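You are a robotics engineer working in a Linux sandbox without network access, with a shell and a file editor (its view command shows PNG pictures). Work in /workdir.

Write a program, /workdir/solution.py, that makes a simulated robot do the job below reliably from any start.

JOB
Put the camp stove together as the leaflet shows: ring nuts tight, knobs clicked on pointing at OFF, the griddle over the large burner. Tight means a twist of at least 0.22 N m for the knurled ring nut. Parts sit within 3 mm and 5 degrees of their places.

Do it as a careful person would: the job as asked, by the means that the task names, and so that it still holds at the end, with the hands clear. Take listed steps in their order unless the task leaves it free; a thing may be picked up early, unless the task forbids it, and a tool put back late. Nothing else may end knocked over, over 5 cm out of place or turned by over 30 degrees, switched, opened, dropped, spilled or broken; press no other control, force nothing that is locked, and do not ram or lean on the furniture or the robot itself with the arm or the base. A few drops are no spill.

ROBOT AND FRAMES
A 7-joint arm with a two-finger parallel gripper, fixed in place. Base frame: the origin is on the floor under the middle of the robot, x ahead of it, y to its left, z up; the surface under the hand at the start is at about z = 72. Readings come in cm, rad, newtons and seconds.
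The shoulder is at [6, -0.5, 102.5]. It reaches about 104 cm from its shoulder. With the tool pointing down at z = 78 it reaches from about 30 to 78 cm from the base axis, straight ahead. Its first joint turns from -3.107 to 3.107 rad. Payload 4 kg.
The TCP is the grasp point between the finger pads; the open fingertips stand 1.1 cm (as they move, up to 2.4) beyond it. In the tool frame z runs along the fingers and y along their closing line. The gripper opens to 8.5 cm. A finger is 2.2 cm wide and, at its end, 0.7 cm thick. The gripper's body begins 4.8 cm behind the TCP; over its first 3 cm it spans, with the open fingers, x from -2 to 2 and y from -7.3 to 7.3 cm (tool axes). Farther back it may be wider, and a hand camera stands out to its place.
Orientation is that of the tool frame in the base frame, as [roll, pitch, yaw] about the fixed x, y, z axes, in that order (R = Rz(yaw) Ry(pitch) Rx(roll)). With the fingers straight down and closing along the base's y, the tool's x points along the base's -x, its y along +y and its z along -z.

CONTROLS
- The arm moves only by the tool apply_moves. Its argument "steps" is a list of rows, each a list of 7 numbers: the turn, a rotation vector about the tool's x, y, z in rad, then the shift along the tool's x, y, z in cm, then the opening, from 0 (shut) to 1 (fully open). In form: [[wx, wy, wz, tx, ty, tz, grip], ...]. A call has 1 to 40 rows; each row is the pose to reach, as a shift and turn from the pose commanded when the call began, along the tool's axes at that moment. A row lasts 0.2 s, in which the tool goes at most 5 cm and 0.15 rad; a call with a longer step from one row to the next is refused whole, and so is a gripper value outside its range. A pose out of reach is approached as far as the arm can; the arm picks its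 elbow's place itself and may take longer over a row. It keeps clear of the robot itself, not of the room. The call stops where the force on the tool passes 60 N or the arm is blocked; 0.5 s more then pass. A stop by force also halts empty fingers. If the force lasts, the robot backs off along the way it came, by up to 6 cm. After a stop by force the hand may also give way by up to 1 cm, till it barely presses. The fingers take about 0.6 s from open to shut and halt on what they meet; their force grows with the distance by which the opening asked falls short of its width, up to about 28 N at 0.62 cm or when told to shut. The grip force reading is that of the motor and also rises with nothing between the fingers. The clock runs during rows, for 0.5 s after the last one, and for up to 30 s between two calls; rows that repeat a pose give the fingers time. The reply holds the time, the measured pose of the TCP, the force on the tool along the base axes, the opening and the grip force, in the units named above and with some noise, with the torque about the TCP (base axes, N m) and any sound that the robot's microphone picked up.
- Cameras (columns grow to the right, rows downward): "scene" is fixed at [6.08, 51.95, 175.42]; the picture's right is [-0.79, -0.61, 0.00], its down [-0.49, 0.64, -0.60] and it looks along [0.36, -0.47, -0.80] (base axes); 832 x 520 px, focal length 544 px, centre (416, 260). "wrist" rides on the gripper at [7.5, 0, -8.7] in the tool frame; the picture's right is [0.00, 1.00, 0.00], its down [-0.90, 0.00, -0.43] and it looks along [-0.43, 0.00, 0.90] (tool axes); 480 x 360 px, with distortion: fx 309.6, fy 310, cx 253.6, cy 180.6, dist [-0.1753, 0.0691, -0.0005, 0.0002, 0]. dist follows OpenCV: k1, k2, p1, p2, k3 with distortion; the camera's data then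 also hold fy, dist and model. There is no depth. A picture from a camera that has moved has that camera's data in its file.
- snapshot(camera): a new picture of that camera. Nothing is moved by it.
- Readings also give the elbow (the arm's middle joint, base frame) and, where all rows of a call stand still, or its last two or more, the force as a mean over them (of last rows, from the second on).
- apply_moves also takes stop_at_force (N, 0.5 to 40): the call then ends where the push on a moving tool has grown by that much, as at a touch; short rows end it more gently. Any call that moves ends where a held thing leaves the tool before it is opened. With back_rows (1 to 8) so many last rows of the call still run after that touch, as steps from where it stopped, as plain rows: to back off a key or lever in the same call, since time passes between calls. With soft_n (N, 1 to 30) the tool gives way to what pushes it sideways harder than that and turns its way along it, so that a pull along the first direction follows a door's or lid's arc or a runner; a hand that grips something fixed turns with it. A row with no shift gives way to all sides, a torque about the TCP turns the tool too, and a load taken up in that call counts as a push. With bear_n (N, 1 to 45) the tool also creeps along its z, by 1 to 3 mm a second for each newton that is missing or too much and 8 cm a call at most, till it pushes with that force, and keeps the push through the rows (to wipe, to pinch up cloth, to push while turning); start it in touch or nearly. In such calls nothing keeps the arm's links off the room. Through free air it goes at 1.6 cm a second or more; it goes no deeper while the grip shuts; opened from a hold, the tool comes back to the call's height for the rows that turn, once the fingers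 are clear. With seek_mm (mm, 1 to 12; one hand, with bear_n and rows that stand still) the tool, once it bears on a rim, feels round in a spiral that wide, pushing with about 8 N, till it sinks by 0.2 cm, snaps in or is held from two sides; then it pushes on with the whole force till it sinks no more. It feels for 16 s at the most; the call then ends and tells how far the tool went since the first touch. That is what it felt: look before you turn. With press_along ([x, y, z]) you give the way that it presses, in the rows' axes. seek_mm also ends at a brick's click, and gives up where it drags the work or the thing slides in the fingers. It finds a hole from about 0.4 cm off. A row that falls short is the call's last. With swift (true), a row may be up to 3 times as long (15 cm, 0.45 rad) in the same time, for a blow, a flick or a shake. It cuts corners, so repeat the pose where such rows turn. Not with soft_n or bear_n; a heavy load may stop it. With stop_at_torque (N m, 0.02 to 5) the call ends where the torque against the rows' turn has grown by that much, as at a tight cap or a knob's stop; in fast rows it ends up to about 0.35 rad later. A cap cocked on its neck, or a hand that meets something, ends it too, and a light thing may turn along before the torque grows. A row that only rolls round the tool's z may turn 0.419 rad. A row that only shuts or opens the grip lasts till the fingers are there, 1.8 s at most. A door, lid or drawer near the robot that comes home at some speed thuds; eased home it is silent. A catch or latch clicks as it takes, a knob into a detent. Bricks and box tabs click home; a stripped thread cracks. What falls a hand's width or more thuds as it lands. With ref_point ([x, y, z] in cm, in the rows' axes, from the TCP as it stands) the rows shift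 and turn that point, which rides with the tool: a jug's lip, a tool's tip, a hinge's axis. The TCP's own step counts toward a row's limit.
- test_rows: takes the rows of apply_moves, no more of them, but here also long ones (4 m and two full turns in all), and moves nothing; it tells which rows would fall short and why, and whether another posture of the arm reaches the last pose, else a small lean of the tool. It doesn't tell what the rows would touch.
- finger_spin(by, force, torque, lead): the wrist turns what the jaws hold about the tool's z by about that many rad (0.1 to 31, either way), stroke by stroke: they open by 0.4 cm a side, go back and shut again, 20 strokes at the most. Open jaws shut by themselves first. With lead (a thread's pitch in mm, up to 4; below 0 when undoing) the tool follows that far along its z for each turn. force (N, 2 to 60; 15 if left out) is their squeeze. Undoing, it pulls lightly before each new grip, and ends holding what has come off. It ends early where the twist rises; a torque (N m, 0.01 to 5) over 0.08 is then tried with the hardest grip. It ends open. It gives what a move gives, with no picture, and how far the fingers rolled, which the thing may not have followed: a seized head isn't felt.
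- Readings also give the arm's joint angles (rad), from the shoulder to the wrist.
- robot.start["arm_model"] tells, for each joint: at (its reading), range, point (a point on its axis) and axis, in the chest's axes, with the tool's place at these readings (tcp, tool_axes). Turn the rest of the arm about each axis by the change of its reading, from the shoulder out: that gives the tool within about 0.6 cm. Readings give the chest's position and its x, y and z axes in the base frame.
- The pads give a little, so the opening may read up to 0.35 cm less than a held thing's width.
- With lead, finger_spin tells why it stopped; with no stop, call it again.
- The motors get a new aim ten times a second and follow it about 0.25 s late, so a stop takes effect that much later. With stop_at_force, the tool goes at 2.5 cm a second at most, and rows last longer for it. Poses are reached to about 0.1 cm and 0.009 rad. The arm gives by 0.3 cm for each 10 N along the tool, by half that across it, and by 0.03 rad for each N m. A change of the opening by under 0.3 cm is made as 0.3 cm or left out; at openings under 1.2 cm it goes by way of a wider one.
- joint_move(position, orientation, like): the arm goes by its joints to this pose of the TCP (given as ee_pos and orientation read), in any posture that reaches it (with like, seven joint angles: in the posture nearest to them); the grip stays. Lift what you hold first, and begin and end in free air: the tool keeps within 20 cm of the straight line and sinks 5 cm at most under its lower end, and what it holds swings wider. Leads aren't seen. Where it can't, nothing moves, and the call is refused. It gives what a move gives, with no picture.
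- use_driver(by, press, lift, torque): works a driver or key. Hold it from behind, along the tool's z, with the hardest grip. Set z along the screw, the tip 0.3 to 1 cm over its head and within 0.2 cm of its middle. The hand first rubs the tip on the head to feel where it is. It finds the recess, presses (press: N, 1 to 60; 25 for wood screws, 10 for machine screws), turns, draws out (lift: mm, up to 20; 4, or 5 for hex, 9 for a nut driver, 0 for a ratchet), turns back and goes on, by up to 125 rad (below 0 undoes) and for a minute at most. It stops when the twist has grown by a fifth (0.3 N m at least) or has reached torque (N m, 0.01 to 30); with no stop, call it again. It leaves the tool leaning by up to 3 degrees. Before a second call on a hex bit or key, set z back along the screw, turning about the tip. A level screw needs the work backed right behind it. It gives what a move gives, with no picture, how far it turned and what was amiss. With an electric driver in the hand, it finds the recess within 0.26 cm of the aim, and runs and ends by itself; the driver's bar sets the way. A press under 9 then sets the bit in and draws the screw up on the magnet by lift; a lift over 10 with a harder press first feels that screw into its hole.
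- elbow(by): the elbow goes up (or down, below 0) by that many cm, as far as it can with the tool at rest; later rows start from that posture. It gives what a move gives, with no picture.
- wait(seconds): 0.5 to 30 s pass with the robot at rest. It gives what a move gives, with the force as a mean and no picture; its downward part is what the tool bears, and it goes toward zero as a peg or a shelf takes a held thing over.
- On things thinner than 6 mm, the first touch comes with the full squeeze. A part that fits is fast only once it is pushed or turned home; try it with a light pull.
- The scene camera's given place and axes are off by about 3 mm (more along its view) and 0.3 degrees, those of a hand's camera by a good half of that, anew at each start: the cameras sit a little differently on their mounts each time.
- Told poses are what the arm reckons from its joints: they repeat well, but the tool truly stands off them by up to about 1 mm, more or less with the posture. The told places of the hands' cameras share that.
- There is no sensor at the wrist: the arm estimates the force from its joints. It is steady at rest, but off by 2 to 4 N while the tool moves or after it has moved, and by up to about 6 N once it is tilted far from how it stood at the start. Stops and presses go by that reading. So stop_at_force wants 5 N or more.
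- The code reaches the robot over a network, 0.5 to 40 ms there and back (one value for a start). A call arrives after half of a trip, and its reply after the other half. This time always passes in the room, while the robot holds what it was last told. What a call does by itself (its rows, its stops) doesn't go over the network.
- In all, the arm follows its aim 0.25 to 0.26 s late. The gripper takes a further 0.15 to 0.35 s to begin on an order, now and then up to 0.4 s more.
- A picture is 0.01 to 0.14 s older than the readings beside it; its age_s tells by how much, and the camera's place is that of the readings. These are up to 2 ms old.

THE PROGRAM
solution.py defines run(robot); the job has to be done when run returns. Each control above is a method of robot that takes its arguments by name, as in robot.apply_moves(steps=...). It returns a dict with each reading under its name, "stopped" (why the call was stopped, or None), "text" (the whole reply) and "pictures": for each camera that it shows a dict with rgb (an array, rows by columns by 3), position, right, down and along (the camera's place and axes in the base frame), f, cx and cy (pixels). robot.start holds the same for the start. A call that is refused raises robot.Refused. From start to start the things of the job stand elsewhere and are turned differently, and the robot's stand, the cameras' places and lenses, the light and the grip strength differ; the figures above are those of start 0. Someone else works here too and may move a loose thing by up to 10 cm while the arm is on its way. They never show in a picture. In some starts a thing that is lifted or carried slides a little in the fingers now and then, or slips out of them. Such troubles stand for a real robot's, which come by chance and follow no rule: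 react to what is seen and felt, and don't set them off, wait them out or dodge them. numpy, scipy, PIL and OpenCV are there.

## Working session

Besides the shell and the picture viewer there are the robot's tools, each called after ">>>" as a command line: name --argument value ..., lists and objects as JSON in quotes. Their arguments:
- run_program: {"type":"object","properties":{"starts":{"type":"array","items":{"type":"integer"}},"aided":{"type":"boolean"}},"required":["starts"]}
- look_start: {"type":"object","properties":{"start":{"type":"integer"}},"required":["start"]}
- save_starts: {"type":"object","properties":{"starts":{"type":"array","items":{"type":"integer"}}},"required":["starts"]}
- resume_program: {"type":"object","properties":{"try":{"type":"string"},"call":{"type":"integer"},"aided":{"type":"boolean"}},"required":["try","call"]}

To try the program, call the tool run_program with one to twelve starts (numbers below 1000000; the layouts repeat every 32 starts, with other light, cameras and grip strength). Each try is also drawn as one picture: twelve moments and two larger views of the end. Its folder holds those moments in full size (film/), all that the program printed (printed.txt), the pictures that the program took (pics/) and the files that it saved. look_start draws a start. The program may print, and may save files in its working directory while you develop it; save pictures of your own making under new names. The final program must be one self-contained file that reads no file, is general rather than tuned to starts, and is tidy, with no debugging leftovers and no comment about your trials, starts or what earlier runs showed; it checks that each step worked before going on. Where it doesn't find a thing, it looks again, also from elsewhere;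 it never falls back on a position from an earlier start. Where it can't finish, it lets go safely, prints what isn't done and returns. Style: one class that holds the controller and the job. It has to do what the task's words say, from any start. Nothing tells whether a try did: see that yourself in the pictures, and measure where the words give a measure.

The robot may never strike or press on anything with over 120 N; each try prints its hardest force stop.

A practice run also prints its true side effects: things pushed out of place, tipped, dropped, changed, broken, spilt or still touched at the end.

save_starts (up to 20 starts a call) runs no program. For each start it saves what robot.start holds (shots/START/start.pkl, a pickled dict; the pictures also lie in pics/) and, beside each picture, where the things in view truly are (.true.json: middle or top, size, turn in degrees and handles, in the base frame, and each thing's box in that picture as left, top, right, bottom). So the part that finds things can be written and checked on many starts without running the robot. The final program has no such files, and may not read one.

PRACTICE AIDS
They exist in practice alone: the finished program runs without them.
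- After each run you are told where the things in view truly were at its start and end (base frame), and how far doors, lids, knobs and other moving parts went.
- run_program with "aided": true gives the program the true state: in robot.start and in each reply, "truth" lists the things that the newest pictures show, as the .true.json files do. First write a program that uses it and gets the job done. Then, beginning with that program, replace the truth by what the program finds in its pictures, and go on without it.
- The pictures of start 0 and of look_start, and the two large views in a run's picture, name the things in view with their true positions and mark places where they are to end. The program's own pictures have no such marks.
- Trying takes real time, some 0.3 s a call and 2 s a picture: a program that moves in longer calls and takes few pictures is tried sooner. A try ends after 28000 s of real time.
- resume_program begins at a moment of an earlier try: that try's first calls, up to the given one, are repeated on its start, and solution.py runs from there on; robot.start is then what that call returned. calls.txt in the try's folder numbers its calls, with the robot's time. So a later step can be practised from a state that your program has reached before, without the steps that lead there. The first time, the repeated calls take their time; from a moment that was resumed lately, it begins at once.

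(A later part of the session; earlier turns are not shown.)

View /workdir/tmp/a.png

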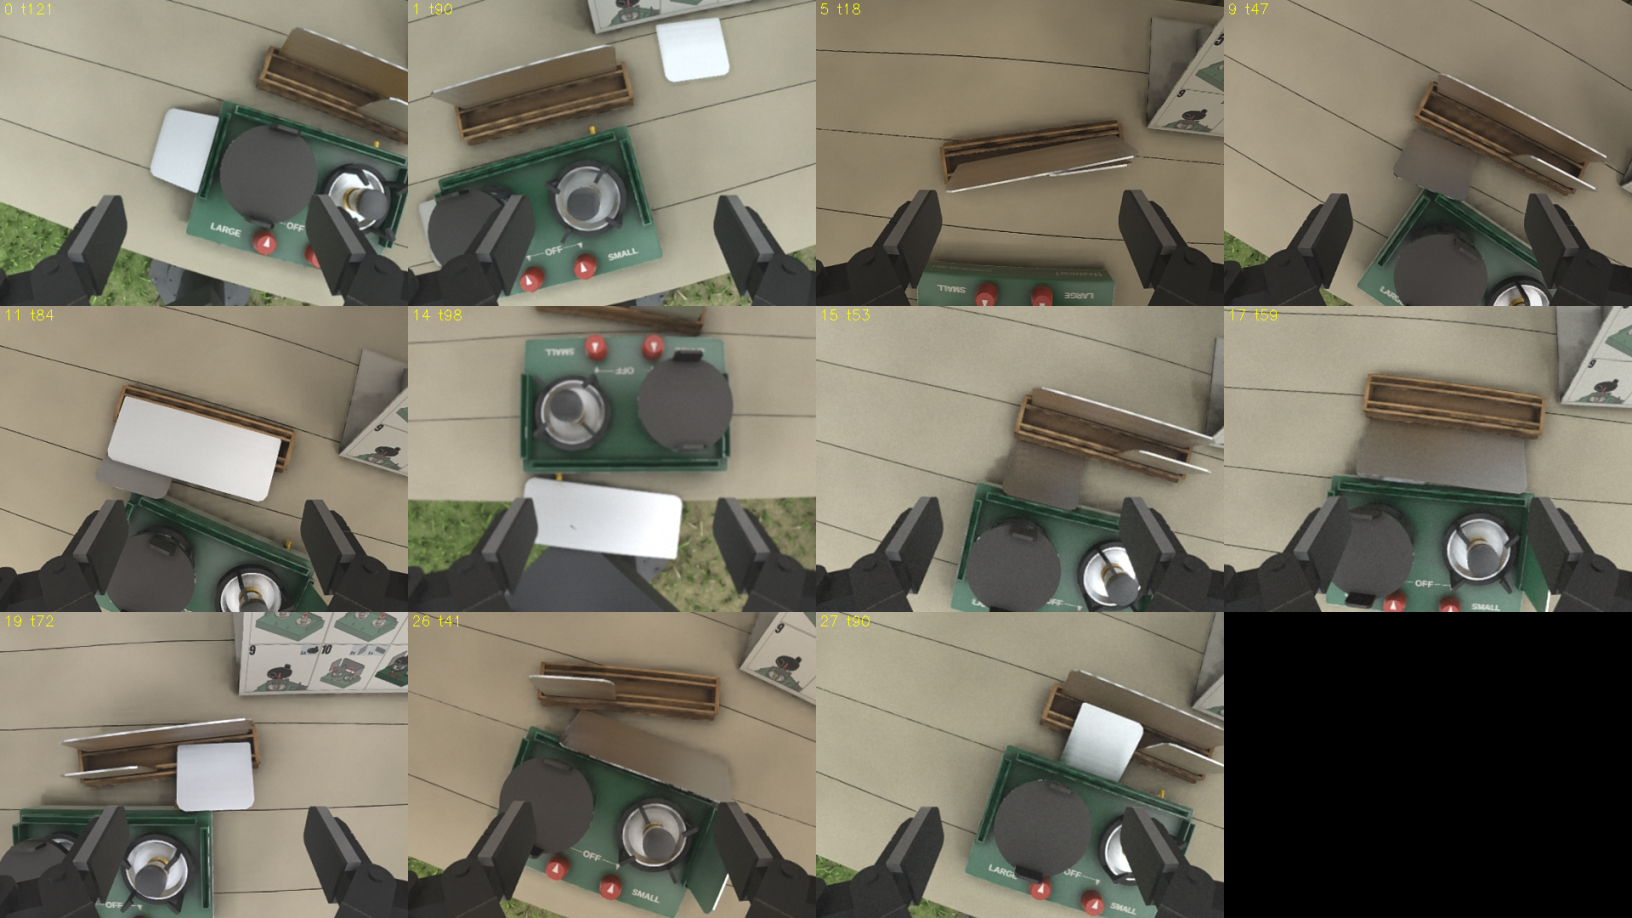

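```bash
cd /workdir; wc -l src/*.py; ls tools runs | head -100
```

```text
   86 src/10_geometry.py
  153 src/20_outlines.py
   24 src/25_hand.py
  250 src/30_vision.py
   84 src/32_strays.py
   81 src/35_fixtures.py
  215 src/40_space.py
  123 src/45_steps.py
  735 src/50_job.py
 1751 total
runs:
002_start1
004_start3
005_start3
006_start3
007_start3
008_start3
009_start0
009_start1
009_start10
009_start13
009_start16
009_start19
009_start20
009_start28
009_start30
009_start4
009_start5
009_start9
010_start0
010_start12
010_start19
010_start25
010_start4
011_start0
011_start12
011_start19
011_start25
011_start4
011_start8
012_start19
013_start19
014_start19
015_start0
016_start0
017_start0
018_start32
018_start36
018_start40
018_start41
018_start51
018_start57
019_start32
020_start100
020_start104
020_start115
020_start123
021_start115
022_start129
022_start130
022_start131
022_start132
022_start133
022_start134
022_start135
022_start136
023_start137
023_start138
023_start139
023_start140
023_start141
023_start142
023_start143
023_start144
023_start145
023_start146
024_start12
024_start13
024_start15
024_start2
024_start4
025_start12
025_start13
025_start15
025_start2
026_start1
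026_start10
026_start11
026_start14
026_start16
026_start3
026_start5
026_start6
026_start7
026_start9

tools:
base.py
build.py
c1.py
cal1.py
data.py
dbg.py
ed.py
ex1.py
ex2.py
ex3.py
ex4.py
ex5.py
ex6.py
```

```bash
cd /workdir; head -c 28000 src/50_job.py
```

```text
# ------------------------------------------------------------------ the job

STOVE_MARKS = np.vstack([STOVE_POSTS, STOVE_WASHERS, STOVE_ARROWS])
STOVE_OUTLINE = np.vstack([STOVE_BODY, STOVE_MARKS])
STOVE_SHELL = np.vstack([STOVE_BODY, STOVE_ARROWS])
MOUNT_SPREAD = (0.2, 0.2, 0.35, 0.006, 0.006, 0.006)
SEARCH_OFFSETS = (0, 0), (0, 0), (0.18, 0), (-0.18, 0), (0, 0.15), (0, -0.15), (0.4, 0), (-0.4, 0)
STRAY_VIEWS = (0.0, 0.0), (0.45, -1.6), (0.35, PI), (0.45, 1.6)
ATTEMPTS = 12
MOST_SAG = 0.35
NUT_TORQUE, NUT_LEAD = 0.33, 1.5


def straightened(pose):
    """A leaning shield's pose, set upright about its middle."""
    return standing(*carry(pose, 5 * UP)[:2], pose[2, 3], yaw_of(pose))


def settled(sightings):
    """One part for each place that has sightings: of the kind that they favour, the surest first."""
    parts, left = [], sorted(sightings, key=lambda part: -part.weight)
    while left:
        here = [part for part in left if overlap(part, left[0])]
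        left = [part for part in left if not overlap(part, left[0])]
        votes = [sum(other.weight for other in here if other.kind is part.kind) for part in here]
        parts.append((max(votes), here[int(np.argmax(votes))]))
    return [part for _, part in sorted(parts, key=lambda entry: -entry[0])]


def in_place(step, seat, pose):
    """Whether a part at a pose is as it should be on its seat."""
    change = inverse(seat) @ pose
    twist = np.abs(wrap(yaw_of(change) - np.array(step.yaws))).min() if step.kind.symmetry else 0.0
    return np.linalg.norm(change[:3, 3]) < 0.25 and max(tilt_of(change), twist) < 0.075


class StoveAssembler:
    """Drives the arm, keeps track of what stands where, and works through the leaflet."""

    def __init__(self, robot):
        self.robot = robot
        self.mount = np.eye(4)
        self.stove = self.table = self.table_colour = self.rack = self.leaflet = None
        self.sightings, self.hints, self.shields, self.fitted = [], [], [], []
        self.held = self.lost = self.stray = None
        self.failed = []
        self.read(robot.start)
        self.aim, self.opening = self.tool, FULL_OPENING

    # -------------------------------------------------------------- the arm

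    def read(self, reply):
        self.tool = shift(*reply['ee_pos'])
        self.tool[:3, :3] = Rotation.from_euler('xyz', reply['orientation']).as_matrix()
        self.width, self.joints = reply['width'], reply['joint angles']
        return reply

    def send(self, poses, **options):
        """Moves through the poses, one row each, and keeps track of the pose that is commanded."""
        for first in range(0, len(poses), 40):
            batch = np.array(poses[first:first + 40])
            moves = inverse(self.aim) @ batch
            rows = np.c_[Rotation.from_matrix(moves[:, :3, :3]).as_rotvec(), moves[:, :3, 3],
                         np.full(len(moves), min(self.opening / FULL_OPENING, 1.0))]
            reply = self.read(self.robot.apply_moves(steps=rows.tolist(), **options))
            miss = inverse(batch[-1]) @ self.tool
            miss = np.r_[miss[:3, 3], rotvec_of(miss)]
            on_track = not reply['stopped'] and np.all(np.abs(miss) < (0.25, 0.25, 0.25, 0.03, 0.03, 0.03))
            self.aim = batch[-1] @ nudge(0.15 * miss) if on_track else self.tool
            if reply['stopped']:
                if 'stop_at_force' not in options or 'as much as was asked' not in reply['stopped']:
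                    raise RuntimeError(f"a move was stopped: {reply['stopped']}")
                break
        return reply

    def move(self, goal, stride=3.0):
        """Goes straight to a pose; an arm that stays short of it gets its elbow raised."""
        for attempt in range(4):
            if attempt == 2:
                self.read(self.robot.elbow(by=20.0))
            self.send(paced(straight(self.aim, goal), stride))
            if alike(self.tool, goal, 0.25, 0.03):
                return
        raise RuntimeError('the arm fell short of a pose')

    def set_jaws(self, opening):
        self.opening = opening
        self.send([self.aim])

    def spheres(self):
        """The hand and what it holds."""
        hand = np.vstack([hand_spheres(self.width), hand_spheres(max(self.opening, 0.0))])
        return hand if self.held is None else np.vstack([hand, part_spheres(self.held.kind, self.held.pose)])

    def travel(self, goal, floor=0.0):
        """Goes up, round the arm's axis at the lowest height that is clear, and down to a pose."""
        twisted = self.joints[5] < -0.4 or self.joints[3] > 2.5 or max(abs(self.joints[2]), abs(self.joints[4])) > 2.0
        if twisted and self.held is None:
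            self.unwind()
        start, end = to_polar(self.aim), to_polar(goal)
        start[3] = self.joints[6] + wrap(start[3] - self.joints[6])
        spheres, solids = self.spheres(), self.solids()
        wanted = min(1.5, clearance(goal, spheres, solids) - 0.1)
        routes = []
        for z in np.arange(max(min(start[2], end[2]), floor), max(116.0, start[2], end[2], floor) + 1, 1.5):
            over_start, over_end = start.copy(), end.copy()
            over_start[2], over_end[2] = max(z, start[2]), max(z, end[2])
            room = clearance(swing(over_start, over_end)(np.linspace(0, 1, 70)), spheres, solids).min()
            routes.append((room, [start, over_start, over_end, end]))
            if room >= wanted:
                break
        corners = max(routes, key=lambda route: route[0])[1]
        poses = [pose for a, b in zip(corners, corners[1:]) if np.abs(a - b).max() > 1e-3
                 for pose in paced(swing(a, b), 4.5 if self.held is None else 2.0)]
        if poses:
            self.send(poses)
        if not alike(self.tool, goal, 0.25, 0.03):
            self.move(goal)

    def press_down(self, goal, force, beyond=0.5):
        """Lowers the tool onto a pose till it presses with a force; returns how far above it that was."""
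        height = self.aim[2, 3] - goal[2, 3]
        levels = np.r_[np.arange(height - 0.3, 1.0, -0.3), np.arange(min(height - 0.15, 0.9), -beyond, -0.15)]
        reply = self.send(lifted(goal, levels), stop_at_force=force)
        return self.tool[2, 3] - goal[2, 3], reply

    # -------------------------------------------------------------- looking

    def look(self):
        """A picture from the hand's camera, with the fingers masked out."""
        view = make_view(self.robot.snapshot(camera='wrist')['pictures']['wrist'], self.mount)
        for hull in finger_hulls(self.width):
            blank_out(view, carry(self.tool, hull))
        return view

    def look_at(self, target, distance, slant, roll, floor=0.0):
        """A picture of a point, or as near to that view as the hand has room; roll 0 looks from beyond it."""
        azimuth = azimuth_of(target)
        options = np.array(list(itertools.product((0, 5, 10, 20), (0, 0.15, 0.3, 0.5, 0.75, -0.25), wrap(ALL_YAWS))))
        poses = np.array([standing(*target, azimuth) @ turn(y=-inward) @ camera_pose(distance + more, slant, roll, spin)
                          for more, inward, spin in options])
        costs = np.abs(options) @ (0.12, 5.0, 0.3) + (PI - tilt_of(poses)) ** 2
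        spheres, solids = self.spheres(), self.solids()
        usable = (reach_margin(poses) >= 0) & (lowest(poses, spheres) > TABLE_Z + 2)
        for index in np.argsort(costs):
            if usable[index] and clearance(poses[index], spheres, solids) > 2:
                self.travel(poses[index], floor)
                return self.look()
        raise RuntimeError('there is no room to look from')

    def sweep(self, radius, roll, azimuths):
        """Pictures of the table from high up, round the arm."""
        if abs(azimuths[0] - azimuth_of(self.tool[:3, 3])) > abs(azimuths[-1] - azimuth_of(self.tool[:3, 3])):
            azimuths = azimuths[::-1]
        views = []
        for azimuth in azimuths:
            self.travel(shift(*around_arm(radius, azimuth, TABLE_Z)) @ camera_pose(50.0, 0.0, azimuth + roll), 110.0)
            views.append(self.look())
        return views

    def near_sweep(self):
        return self.sweep(52.0, PI / 2, np.radians(np.arange(-84, 85, 24)))

    def far_sweep(self, offset=0.0):
        azimuths = [a for a in np.radians(np.arange(-120, 121, 24)) + offset
                    if inside(self.table, around_arm(70.0, a, TABLE_Z)) > -4]
        return self.sweep(70.0, 0.0, azimuths)

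    def unwind(self):
        """Rises, and takes up the arm's plain posture with the elbow on top."""
        self.send(paced(straight(self.aim, lifted(self.aim, [114.0 - self.aim[2, 3]])[0]), 3.0))
        azimuth = float(np.clip(azimuth_of(self.tool[:3, 3]), -1.4, 1.4))
        goal = shift(*around_arm(42.0, azimuth, 116.0)) @ tool_pose(azimuth, 0.4)
        with contextlib.suppress(self.robot.Refused):
            self.read(self.robot.joint_move(
                position=goal[:3, 3].tolist(), like=[azimuth, 0.0, 0.0, 1.4, 0.0, 1.3, 0.0],
                orientation=Rotation.from_matrix(goal[:3, :3]).as_euler('xyz').tolist()))
            self.aim = self.tool

    def survey(self):
        """Finds the table, the stove, the rack, the leaflet and the loose parts."""
        self.unwind()
        views = self.near_sweep()
        mosaic = make_mosaic(views)
        guess = find_patch(mosaic, mosaic.green, (15, 10)) @ shift(z=DECK_Z - TABLE_Z)
        self.stove = lock_on(facing_views(views, guess), STOVE_OUTLINE, both_ways(guess), (2, 2), 0.12).pose
        self.table = find_table(mosaic, self.stove)[0]
        views += self.far_sweep()
        self.find_furniture(views)
        self.calibrate()
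        for view in views:
            view.pose = view.told @ self.mount
            self.note_parts(view)

    def find_furniture(self, views):
        mosaic = make_mosaic(views)
        self.table, green, self.table_colour = find_table(mosaic, self.stove)
        depth = inside(self.table, mosaic.grid)
        free = box_distance(mosaic.grid, self.stove, (15, 10)) > 1.5
        guess = find_patch(mosaic, np.clip(green - mosaic.green, -0.05, 0.4) * (free & (depth > 1)), (14, 4))
        self.rack = lock_on(facing_views(views, guess), FULL_RACK, both_ways(guess), (3, 8), 0.2).pose
        self.shields = [SimpleNamespace(kind=kind, pose=self.rack @ slot) for kind, slot in RACK_SLOTS]
        free &= (depth > -12) & (np.linalg.norm((mosaic.grid - SHOULDER)[..., :2], axis=2) > 30)
        guess = find_patch(mosaic, np.clip(mosaic.green - green, 0, 0.15) * free, (21, 7))
        guess = max(both_ways(guess), key=lambda pose: pose[:2, 1] @ (pose[:2, 3] - SHOULDER[:2])) @ shift(y=-6)
        scene = make_view(self.robot.snapshot(camera='scene')['pictures']['scene'], np.eye(4))
        self.leaflet = lock_on([*facing_views(views, guess, 4), scene], LEAFLET, [guess], (6, 7), 0.25).pose

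    def calibrate(self):
        """Measures the stove's pose and the camera's true mount together, in views from all round."""
        middle, (large, small) = self.stove[:3, 3], (carry(self.stove, np.array([*at, 2.9])) for at in POSTS)
        views = [self.look_at(*aim, floor=92.0) for aim in (
            (middle, 32, 0.0, 0.0), (middle, 26, 0.3, -1.9), (large, 18, 0.45, -1.0), (middle, 23, 0.0, 0.5),
            (small, 18, 0.45, 1.2), (middle, 26, 0.3, 1.9))]
        self.stove = lock_on(views[:2], STOVE_OUTLINE, both_ways(self.stove), (1, 1), 0.04).pose
        for outline, reach in ((STOVE_OUTLINE, 6.0), (STOVE_MARKS, 4.0), (STOVE_MARKS, 2.0)):
            found = fit(views, outline, self.stove, (1, 1, 0.002, 0, 0, 0.1), reach, MOUNT_SPREAD)
            self.stove, self.mount = found.pose, self.mount @ found.mount
            for view in views:
                view.pose = view.told @ self.mount
        if found.match < 0.4:
            raise RuntimeError('the stove was not found')

    # -------------------------------------------------------------- what stands where

    def unhidden(self, view):
        """A view with the leaflet and the loose shields masked out."""
        view = copy_of(view)
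        blank_out(view, carry(self.leaflet @ LEAFLET_BOARD, corners(-21.5, 21.5, -0.5, 30.5, -1, 0)))
        for shield in self.shields:
            blank_out(view, carry(shield.pose, corners(-shield.kind.radius, shield.kind.radius, 0, 0, 0, 10)))
        return view

    def note_parts(self, view):
        """Notes the loose parts that a view shows, and returns those that stand upright."""
        view = self.unhidden(view)
        blank_out(view, carry(self.stove, corners(-15, 15, -10, 10, -5, 0)))
        found = [part for part in spot_parts(view, ROUND_KINDS) if inside(self.table, part.pose[:3, 3]) > -2
                 and box_distance(part.pose[:3, 3], self.stove, (15, 10)) > 1
                 and box_distance(part.pose[:3, 3], self.rack, (14, 3.5)) > 1]
        upright = [part for part in found if part.upright]
        self.sightings += upright
        self.hints += [part for part in found if not part.upright]
        return upright

    def forget(self, part):
        self.sightings = [other for other in self.sightings if not overlap(part, other)]

    def loose_parts(self):
        return settled(self.sightings)

    def solids(self, without=(), body=True):
        """Everything that the hand has to keep clear of, but for some parts and maybe the stove's body."""
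        if self.leaflet is None:
            return []
        solids = [box(self.rack, 14.1, 3.6, 0.0, 2.8), *deck_solids(self.stove),
                  box(self.leaflet @ LEAFLET_BOARD @ shift(y=15.2), 21.3, 15.7, -1.0, 0.3),
                  *(tube(self.stove @ shift(*at), 1.0, 2.9) for at in POSTS)]
        if body:
            solids += [box(self.stove, 15.0, 10.0, -5.0, 0.0), box(self.stove @ shift(9.0, 10.6), 4.0, 0.6, -4.0, -1.0)]
        for part in self.loose_parts() + self.shields + self.fitted:
            if not any(part is other for other in without):
                solids += solids_of(part.kind, part.pose)
        return solids

    def floor_under(self, pose):
        """The height of the deck or the table, whichever lies under a pose."""
        return DECK_Z if box_distance(pose[:3, 3], self.stove, (15, 10)) < 0 and pose[2, 3] > DECK_Z - 1 else TABLE_Z

    # -------------------------------------------------------------- planning

    def placings(self, step, seat, held, opening):
        """The tool poses that put a held part at its seat, with their costs."""
        below = [part for part in self.fitted if apart(part.pose, seat) < 1 and step.kind is not SUPPORT]
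        poses = np.array([seat @ turn(z=yaw) @ inverse(held) for yaw in step.yaws])
        solids = [solid for solid in self.solids(below, body=False) if apart(solid.pose, seat) > 0.5]
        margin = reach_margin(shift(z=step.hover + 0.5) @ poses)
        cramped = np.where(margin < 0, np.inf, 0.06 * np.maximum(5 - margin, 0) ** 2)
        return poses, pose_costs(poses, opening, near(solids, seat), DECK_Z) + cramped

    def plan(self, part, step=None):
        """The grasp that suits both where the part stands and, with a step, where it goes."""
        grasps, floor = grasps_for(part), self.floor_under(part.pose)
        poses = part.pose @ np.array([grasp.pose for grasp in grasps])
        solids = [solid for solid in near(self.solids([part], body=floor < DECK_Z), part.pose)
                  if part.kind is SUPPORT or floor < DECK_Z or apart(solid.pose, part.pose) > 0.6]
        costs = pose_costs(poses, grasps[0].opening, solids, floor)
        costs += [grasp.cost for grasp in grasps] + 0.1 * np.abs(roll_of(poses) - roll_of(self.tool))
        for failed in self.failed:
            costs += [3.0 * alike(pose, failed, 1.5, 0.35) for pose in poses]
        best, least = None, np.inf
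        for index in np.argsort(costs):
            if costs[index] + 0.05 >= least:
                break
            grasp, cost = grasps[index], costs[index]
            if step is not None:
                cost += self.placings(step, self.stove @ step.seat, grasp.held, grasp.opening)[1].min()
            if cost < least:
                best, least = grasp, cost
        if best is None:
            raise RuntimeError(f'there is no way to take the {part.kind.name}')
        return best

    # -------------------------------------------------------------- finding

    def find(self, kind):
        """A loose part of a kind; looks where one was lost, and over the whole table if none is known."""
        if kind.family == 'shield':
            return self.find_shield(kind)
        place, self.lost, self.stray, self.hints = self.lost, None, None, []
        stray = None if place is None else self.find_stray(kind, place)
        if stray is not None:
            return stray
        for search in (self.far_sweep, self.near_sweep, lambda: self.far_sweep(0.2), list):
            parts = [part for part in self.loose_parts() if part.kind is kind]
            if parts:
                return min(parts[:2], key=lambda part: any(apart(part.pose, pose) < 8 for pose in self.failed))
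            for view in search():
                self.note_parts(view)
        hints = [hint for hint in self.hints
                 if hint.kind is kind and not any(overlap(hint, part) for part in self.loose_parts())]
        strays = (self.find_stray(kind, hint.pose[:3, 3]) for hint in settled(hints)[:4])
        return next(filter(None, strays), None)

    def find_stray(self, kind, place):
        """Looks for a part that may have fallen near a place, from afar and then from close by."""
        self.opening, others = FULL_OPENING, self.loose_parts() + self.fitted
        place = np.r_[place[:2], TABLE_Z + 2]
        for distance in (30.0, 20.0):
            views = [self.unhidden(self.look_at(place, distance, *angles, floor=88.0)) for angles in STRAY_VIEWS]
            found = hunt(views, kind, place, self.table_colour, others)
            if found is None or found.match < 0.25:
                return None
            place = (found.pose @ kind.middle)[:3, 3]
        if found.match < 0.42:
            return None
        pose, floor = found.pose, self.floor_under(found.pose)
        if kind is NUT and tilt_of(pose) > PI / 2:
            pose = pose @ shift(z=kind.height) @ turn(x=PI)
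        level = tilt_of(pose) * kind.radius < 0.25 and abs(pose[2, 3] - floor) < 0.3
        if level:
            pose = standing(*place[:2], floor)
        if kind.symmetry and tilt_of(pose) < 0.7:
            pose = ranked(views, kind.marks, poses_around(pose, (5, PI / kind.symmetry, 0.02)))[0]
        part = SimpleNamespace(kind=kind, pose=pose, weight=10.0)
        if level and not any(overlap(part, other) for other in others):
            self.sightings.append(part)
        else:
            self.stray = part
        return part

    def find_shield(self, kind):
        """A shield that is still to be fitted; finds the rack anew if the shield is not where it was."""
        for _ in range(2):
            shield = next((part for part in self.shields if part.kind is kind), None)
            if shield is None:
                break
            if self.measure_shield(shield):
                return shield
            left = [placed(inverse(self.rack) @ part.pose, part.kind.outline) for part in self.shields]
            self.rack = self.find_again(self.rack, np.vstack([RACK_BLOCK, *left]), self.shields)
        return None

    def measure_shield(self, shield):
        """Measures a standing shield in two views in which its ends show; tells whether it is there."""
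        middle = carry(shield.pose, 6 * UP)
        facing = min((wrap(yaw_of(shield.pose) + side - azimuth_of(middle)) for side in (-PI / 2, PI / 2)), key=abs)
        facing += PI if abs(facing) < 1.0 else 0.0
        shield.views = [self.look_at(middle, 20 + shield.kind.radius, 0.45, facing + side) for side in (-0.5, 0.5)]
        outline = shield.kind.outline
        pose = ranked(shield.views, outline, poses_around(shield.pose, (0, 2.0, 0.1), (1, 0.8, 0.1)))[0]
        found = fit(shield.views, outline, pose, (1, 0.3, 0.05, 0.02, 0, 0.01))
        if found.match > 0.35:
            shield.pose = straightened(found.pose)
        return found.match > 0.35

    def find_again(self, pose, outline, contents):
        """Looks for a big thing round its last pose; returns its pose, and moves its contents along."""
        views = [self.look_at(pose[:3, 3], 45.0, 0.35, roll) for roll in (-1.9, PI, 1.9)]
        found = lock_on(views, outline, [pose], (11, 11), 0.25)
        if found.match < 0.3:
            return pose
        for part in contents:
            part.pose = found.pose @ inverse(pose) @ part.pose
        return found.pose

    def confirm(self, part, view, wide=False):
        """Takes a part's pose from a close view, or forgets the part if it is not there.

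        A wide view also shows what stands round the part.
        """
        if part is self.stray:
            return
        sightings = self.note_parts(view) if wide else []
        if part.kind.family == 'shield':
            found = fit([*part.views, view], part.kind.outline, part.pose, (0.1, 0.3, 0.02, 0.02, 0, 0.01), 4.0)
            if found.match < 0.3:
                raise RuntimeError(f'the {part.kind.name} is not where it was')
            part.pose = straightened(found.pose)
            return
        found = refine_part([view], part.kind, part.pose)
        if found.seen < 0.3:
            return
        rivals = [other for other in sightings if overlap(other, part) and other.kind is not part.kind
                  and other.match > found.match + 0.1]
        self.forget(part)
        if found.match < 0.3 or rivals:
            self.sightings += [other for other in sightings if overlap(other, part)]
            raise RuntimeError(f'the {part.kind.name} is not where it was')
        if part.kind.symmetry:
            period = 2 * PI / part.kind.symmetry
            found.pose = found.pose @ turn(z=period * round((yaw_of(part.pose) - yaw_of(found.pose)) / period))
        part.pose, part.weight = found.pose, 10.0
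        self.sightings.append(part)

    # -------------------------------------------------------------- holding

    def approach(self, part, step):
        """Brings the open hand before a part, looking at it again on the way; returns the grasp."""
        try:
            grasp = self.plan(part, step)
        except RuntimeError:
            self.confirm(part, self.look_at(part.pose[:3, 3], 25.0, 0.0, 0.0))
            grasp = self.plan(part, step)
        for _ in range(3):
            self.opening = grasp.opening
            self.travel(backed(part.pose @ grasp.pose, [9.0])[0])
            self.confirm(part, self.look(), wide=True)
            grasp = self.plan(part, step)
            if alike(backed(part.pose @ grasp.pose, [9.0])[0], self.tool, 2.0, 0.3):
                break
        self.move(backed(part.pose @ grasp.pose, [2.4])[0])
        self.confirm(part, self.look())
        return grasp

    def pick(self, part, step=None):
        """Takes a part up, with a grasp that suits its step if there is one."""
        self.failed.append(part.pose)
        grasp = self.approach(part, step)
        goal = self.failed[-1] = part.pose @ grasp.pose
        self.move(backed(goal, [2.1])[0])
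        if part is not self.stray:
            self.forget(part)
        self.lost = part.pose[:3, 3]
        self.send(backed(goal, (1.7, 1.3, 0.9, 0.6, 0.35, 0.15, 0.0, 0.0)), stop_at_force=8.0)
        if not alike(self.tool, goal, 0.25, 0.04):
            raise RuntimeError(f'the fingers met something on their way to the {part.kind.name}')
        self.set_jaws(max(grasp.width - 0.8, 0.0))
        if not max(0.5 * grasp.width, grasp.width - 0.4) < self.width < grasp.width + 0.35:
            raise RuntimeError(f'the fingers did not close on the {part.kind.name}')
        self.failed.pop()
        self.held = SimpleNamespace(kind=part.kind, pose=grasp.held, grasp=grasp, width=self.width, part=part)
        if part.kind.family == 'shield':
            self.shields = [other for other in self.shields if other is not part]
            self.send(backed(self.aim, np.arange(1, 9) * 0.4))
        else:
            self.lift()

    def lift(self):
        """Takes the held part off its support and measures how it sits between the pads."""
        held, stray = self.held, self.held.part is self.stray
        outline = held.outline = held.kind.body if stray or held.kind is GRIDDLE else held.kind.outline
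        if stray or held.kind is GRIDDLE or tilt_of(held.grasp.pose @ held.grasp.held) > 0.05:
            self.move(lifted(self.aim, [3.0])[0], 1.0)
            held.seen = self.fit_held(self.look(), held.pose, True)
            held.pose = held.seen.pose if held.seen.match > 0.4 else held.pose
            return
        view = self.look()
        guesses = [held.part.pose, *(self.tool @ turn(z=a) @ held.pose for a in np.linspace(-0.1, 0.1, 11))]
        found = fit([view], outline, ranked([view], outline, guesses)[0], (0.3, 0.3, 0.02, 0.01, 0.01, 0.1), 5.0)
        if found.match > 0.3 and found.seen > 0.15:
            held.pose = inverse(self.tool) @ found.pose
        held.seen = self.fit_held(view, held.pose)
        self.move(lifted(self.aim, [2.0])[0], 1.0)

    def holding(self):
        return self.held is not None and self.width > max(0.5 * self.held.width, self.held.width - 0.4)

    def fit_held(self, view, pose, search=False):
        """Fits the held part, which can slide and turn between the pads; the pose is in the tool frame."""
        pads = shift(z=fingertip(self.width) - 0.6)
        outline, guess = placed(inverse(pads) @ pose, self.held.outline), self.tool @ pads
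        if search:
            spans = (0, 0.9, 0.1), (1, 0.12, 0.12), (2, 0.9, 0.15), (4, 0.2, 0.05)
            guess = ranked([view], outline, poses_around(guess, *spans))[0]
        found = fit([view], outline, guess, (0.2, 0.08, 0.2, 0.03, 0.05, 0.01))
        found.pose = inverse(self.tool) @ found.pose @ inverse(pads) @ pose
        return found

    def check_hold(self, view):
        """Makes sure that the part is still held, and measures it anew if it has slid."""
        held = self.held
        if not self.holding():
            raise RuntimeError(f'the {held.kind.name} has slipped out')
        if held.kind.family == 'shield':
            return
        seen = held.seen
        found = max((self.fit_held(view, seen.pose, search) for search in (False, True)), key=lambda f: f.match)
        before, now = (project(view, carry(self.tool @ pose, held.outline[:, :3]))
                       for pose in (seen.pose, found.pose))
        trusted = found.match > max(0.35, 0.6 * seen.match) and found.seen > 0.15
        if trusted and np.linalg.norm(now - before, axis=1).mean() > 2.5:
            held.pose, held.seen = found.pose @ inverse(seen.pose) @ held.pose, found
        if tilt_of(inverse(held.grasp.held) @ held.pose) > MOST_SAG:
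            raise RuntimeError(f'the {held.kind.name} has turned in the fingers')
        if held.kind is KNOB:
            found = fit([view], KNOB.marks, self.tool @ held.pose, (0.3, 0.3, 0, 0, 0, 0.2))
            if found.match > 0.6:
                held.pose = held.pose @ turn(z=yaw_of(inverse(self.tool @ held.pose) @ found.pose))

    def let_go(self):
        """Opens the fingers round the held part, and returns the pose in which it is left."""
        pose, opening, self.held = self.tool @ self.held.pose, self.held.grasp.opening, None
        self.set_jaws(opening)
        return pose

    def set_down(self):
        """Puts the held part on a free patch of the table, as nearly upright as the hand can get it."""
        held = self.held
        if held.kind.family == 'shield':
            goal = held.part.pose @ held.grasp.pose
            self.shields.insert(0, held.part)
        else:
            goal = self.plan_rest()
        self.travel(lifted(goal,
```

```bash
cd /workdir; tail -c +27800 src/50_job.py
```

```text
.family == 'shield':
            goal = held.part.pose @ held.grasp.pose
            self.shields.insert(0, held.part)
        else:
            goal = self.plan_rest()
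        self.travel(lifted(goal, [3.5])[0])
        self.press_down(goal, 6.0, 0.2)
        self.lost = self.let_go()[:3, 3]
        self.move(backed(self.aim, [6.0])[0], 2.0)

    def plan_rest(self):
        """The tool pose for set_down."""
        held, solids = self.held, self.solids()
        upright = inverse(held.pose)
        axis = np.cross(upright[:3, 2], -UP)
        axis /= np.linalg.norm(axis) + 1e-9
        tilts, yaws = (grid.ravel() for grid in np.meshgrid(np.radians(np.arange(0, 81, 5)), ALL_YAWS))
        poses = np.array([turn(z=yaw) @ turn(*axis * tilt) @ upright for tilt, yaw in zip(tilts, yaws)])
        touch = lowest(poses, part_spheres(held.kind, held.pose))
        drops = np.maximum(touch + 0.15 - lowest(poses, hand_spheres(held.grasp.opening)), 0)
        poses[:, 2, 3] += drops - touch
        spots = [shift(*around_arm(radius, azimuth, TABLE_Z))
                 for radius in np.arange(44, 73, 4) for azimuth in np.arange(-1.3, 1.31, 0.08)]
        probe = np.array([[0.0, 0.0, 1.0, held.kind.radius + 3.0 * (tilt_of(upright) < 2.3)]])
        spots = [spot for spot in spots if inside(self.table, spot[:3, 3]) > 10 and clearance(spot, probe, solids) > 3]
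        best, least = None, np.inf
        for rank, spot in enumerate(sorted(spots, key=lambda spot: apart(spot, self.tool))[::2]):
            costs = pose_costs(spot @ poses, held.grasp.opening, near(solids, spot), TABLE_Z)
            costs += 6 * tilts + drops + 0.03 * apart(spot, self.tool)
            if costs.min() < least:
                best, least = spot @ poses[costs.argmin()], costs.min()
            if least < 1.5 + rank / 2:
                break
        if best is None:
            raise RuntimeError(f'there is no room to put the {held.kind.name} down')
        return best

    # -------------------------------------------------------------- fitting

    def follow_stove(self, step, view):
        """The seat of a step as a view shows it."""
        kind = self.held.kind
        view = copy_of(view)
        if kind is not SUPPORT and kind.family != 'shield':
            shape = np.vstack([circle(kind.radius, z)[:, :3] for z in (0, kind.height)])
            blank_out(view, carry(self.tool @ self.held.pose, shape))
        if fit([view], STOVE_SHELL, self.stove, (0.1, 0.1, 0.02, 0, 0, 0.005)).match < 0.22:
            self.stove = self.find_again(self.stove, STOVE_SHELL, self.fitted)
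            raise RuntimeError('the stove is not where it was')
        seat = self.stove @ step.seat
        if step.guide is not None:
            found = fit([view], step.guide, seat, (0.1, 0.1, 0, 0, 0, 0), 4.0)
            if found.match > 0.5 and found.seen > 0.5:
                inward = (seat - found.pose)[:3, 3]
                return shift(*inward * min(1.0, step.play / (np.linalg.norm(inward) + 1e-9))) @ found.pose
        return seat

    def put_on(self, step):
        """Carries the held part over its place and lowers it home."""
        kind, grasp = step.kind, self.held.grasp
        seat = self.stove @ step.seat
        poses, costs = self.placings(step, seat, self.held.pose, grasp.opening)
        if np.isinf(costs.min()):
            raise RuntimeError(f'the {kind.name} cannot be put on as it is held')
        spin = turn(z=step.yaws[np.argmin(costs + 0.05 * np.abs(roll_of(poses) - roll_of(self.tool)))])
        goal = seat @ spin @ inverse(self.held.pose)
        aside = goal[:3, 0] * (1, 1, 0) * (0.0 if step.guide is None or kind is SUPPORT else -0.9 * kind.radius)
        self.travel(lifted(shift(*aside) @ goal, [8.0])[0])
        view = self.look()
        self.check_hold(view)
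        seat = self.follow_stove(step, view) @ spin
        self.lower(step, seat)
        if kind is KNOB:
            self.snap_on(seat)
        self.lost = self.let_go()[:3, 3]
        if kind is NUT:
            self.tighten(seat)
        self.move(backed(self.aim, [6.0])[0], 2.0)
        if kind is not NUT and kind is not KNOB:
            self.check_seat(step, seat)
        self.fitted.append(SimpleNamespace(kind=kind, pose=seat))

    def lower(self, step, seat):
        """Lowers the held part till it rests on its seat; where it catches, tries again close by."""
        for offset in SEARCH_OFFSETS:
            for _ in range(3):
                hover = lifted(seat @ shift(*offset) @ inverse(self.held.pose), [step.hover])[0]
                self.move(hover)
                self.check_hold(self.look())
                goal = seat @ shift(*offset) @ inverse(self.held.pose)
                if alike(lifted(goal, [step.hover])[0], hover, 0.1, 0.03):
                    break
            self.move(lifted(goal, [step.hover])[0])
            if self.press_down(goal, step.force)[0] < step.slack:
                return
            self.move(lifted(self.aim, [0.5])[0], 1.0)
        raise RuntimeError(f'the {step.kind.name} does not go home')

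    def point_knob(self, seat):
        """Turns the held knob about its axis till it points as it should."""
        self.check_hold(self.look())
        pose = self.aim @ self.held.pose
        error = wrap(yaw_of(seat) - yaw_of(pose))
        if abs(error) > 0.02:
            self.move(pose @ turn(z=error) @ inverse(self.held.pose))

    def snap_on(self, seat):
        """Presses the knob till it clicks, or holds against a light pull."""
        self.point_knob(seat)
        goal = shift(z=(seat - self.aim @ self.held.pose)[2, 3]) @ self.aim
        for force in (28.0, 36.0):
            if 'snap' in str(self.press_down(goal, force, force / 20)[1].get('heard')):
                return
            self.move(goal, 1.0)
            if self.send(lifted(goal, np.arange(1, 7) * 0.1), stop_at_force=6.0)['stopped']:
                return
        raise RuntimeError('the knob does not click')

    def tighten(self, seat):
        """Runs the nut down its post till it is tight; one that jams on the way is undone."""
        opening, turned, tight = self.opening, 0.0, False
        upright = tool_pose(azimuth_of(seat[:3, 3]) + float(np.clip(roll_of(self.tool), -2, 2)))
        for _ in range(8):
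            height = max(NUT_TRAVEL - turned / (2 * PI) * NUT_LEAD / 10, 0.0) + WALLS['nut'][0]
            self.move(shift(*seat[:3, 3]) @ shift(z=height + fingertip(2 * NUT.radius)) @ upright, 1.0)
            reply = self.read(self.robot.finger_spin(by=12.5, force=20.0, torque=NUT_TORQUE, lead=NUT_LEAD))
            self.aim, turned = self.tool, turned + reply['fingers rolled']
            tight = 'torque asked' in (reply['stopped'] or '')
            if tight:
                break
            if self.width < 2 * NUT.radius + 0.5:
                self.set_jaws(opening)
        jammed = tight and turned < NUT_TRAVEL / NUT_LEAD * 10 * 2 * PI * 0.7
        if jammed:
            self.read(self.robot.finger_spin(by=-turned - 3.0, force=30.0, lead=-NUT_LEAD))
            self.aim = self.tool
        if jammed or not tight:
            self.set_jaws(opening)
            raise RuntimeError('the ring nut does not come tight')

    def check_seat(self, step, seat):
        """Looks whether the part that was let go sits in its place."""
        part = SimpleNamespace(kind=step.kind, pose=seat)
        if step.kind.family == 'shield':
            self.shields.insert(0, part)
            if not self.measure_shield(part) or abs((inverse(seat) @ part.pose)[0, 3]) > 0.24:
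                raise RuntimeError(f'the {step.kind.name} is not in its place')
            self.shields.pop(0)
        else:
            views = [self.look()]
            for roll in (-1.3, 1.3, None):
                found = fit(views, step.kind.outline, seat, (0.15, 0.15, 0.1, 0.02, 0.02, 0.1), 5.0)
                if found.match > 0.35 and alike(found.pose, seat, 0.27, 0.08):
                    break
                if roll is None:
                    raise RuntimeError(f'the {step.kind.name} is not in its place')
                views.append(self.look_at(seat[:3, 3], 20.0, 0.4, roll))

    # -------------------------------------------------------------- the whole job

    def recover(self):
        """Gets the hand empty and clear after a mishap."""
        if self.holding():
            self.move(lifted(self.aim, [3.0])[0], 1.0)
            self.set_down()
            return
        if self.held is not None:
            self.lost, self.held = (self.tool @ self.held.pose)[:3, 3], None
        elif self.opening < self.width:
            self.set_jaws(self.width + 1.4)
        self.move(backed(self.aim, [4.0])[0], 2.0)

    def fit_part(self, step):
        """Tries a step till its part is in place; a part that has fallen over is stood up first."""
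        self.failed, self.lost, trouble = [], None, None
        for _ in range(ATTEMPTS):
            try:
                if trouble is not None:
                    self.recover()
                    trouble = None
                part = self.find(step.kind)
                if part is None:
                    trouble = f'no {step.kind.name} was found'
                    break
                if step.kind.family not in ('nut', 'knob', 'shield') and in_place(step, self.stove @ step.seat, part.pose):
                    self.forget(part)
                    self.fitted.append(part)
                    return
                if part is self.stray:
                    self.pick(part)
                    self.set_down()
                    continue
                self.pick(part, step)
                self.put_on(step)
                return
            except (RuntimeError, self.robot.Refused) as error:
                trouble = error
        raise RuntimeError(trouble or f'the {step.kind.name} does not stay upright')

    def run(self):
        steps = leaflet_steps()
        try:
            self.survey()
            while steps:
                self.fit_part(steps[0])
                steps.pop(0)
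        except (RuntimeError, self.robot.Refused) as trouble:
            print(f'Stopped, because {trouble}. Not fitted:', ', '.join(step.kind.name for step in steps))
            with contextlib.suppress(RuntimeError, self.robot.Refused):
                self.recover()
        with contextlib.suppress(RuntimeError, self.robot.Refused):
            self.move(lifted(self.aim, [max(0.0, 108.0 - self.aim[2, 3])])[0])


def run(robot):
    StoveAssembler(robot).run()
```

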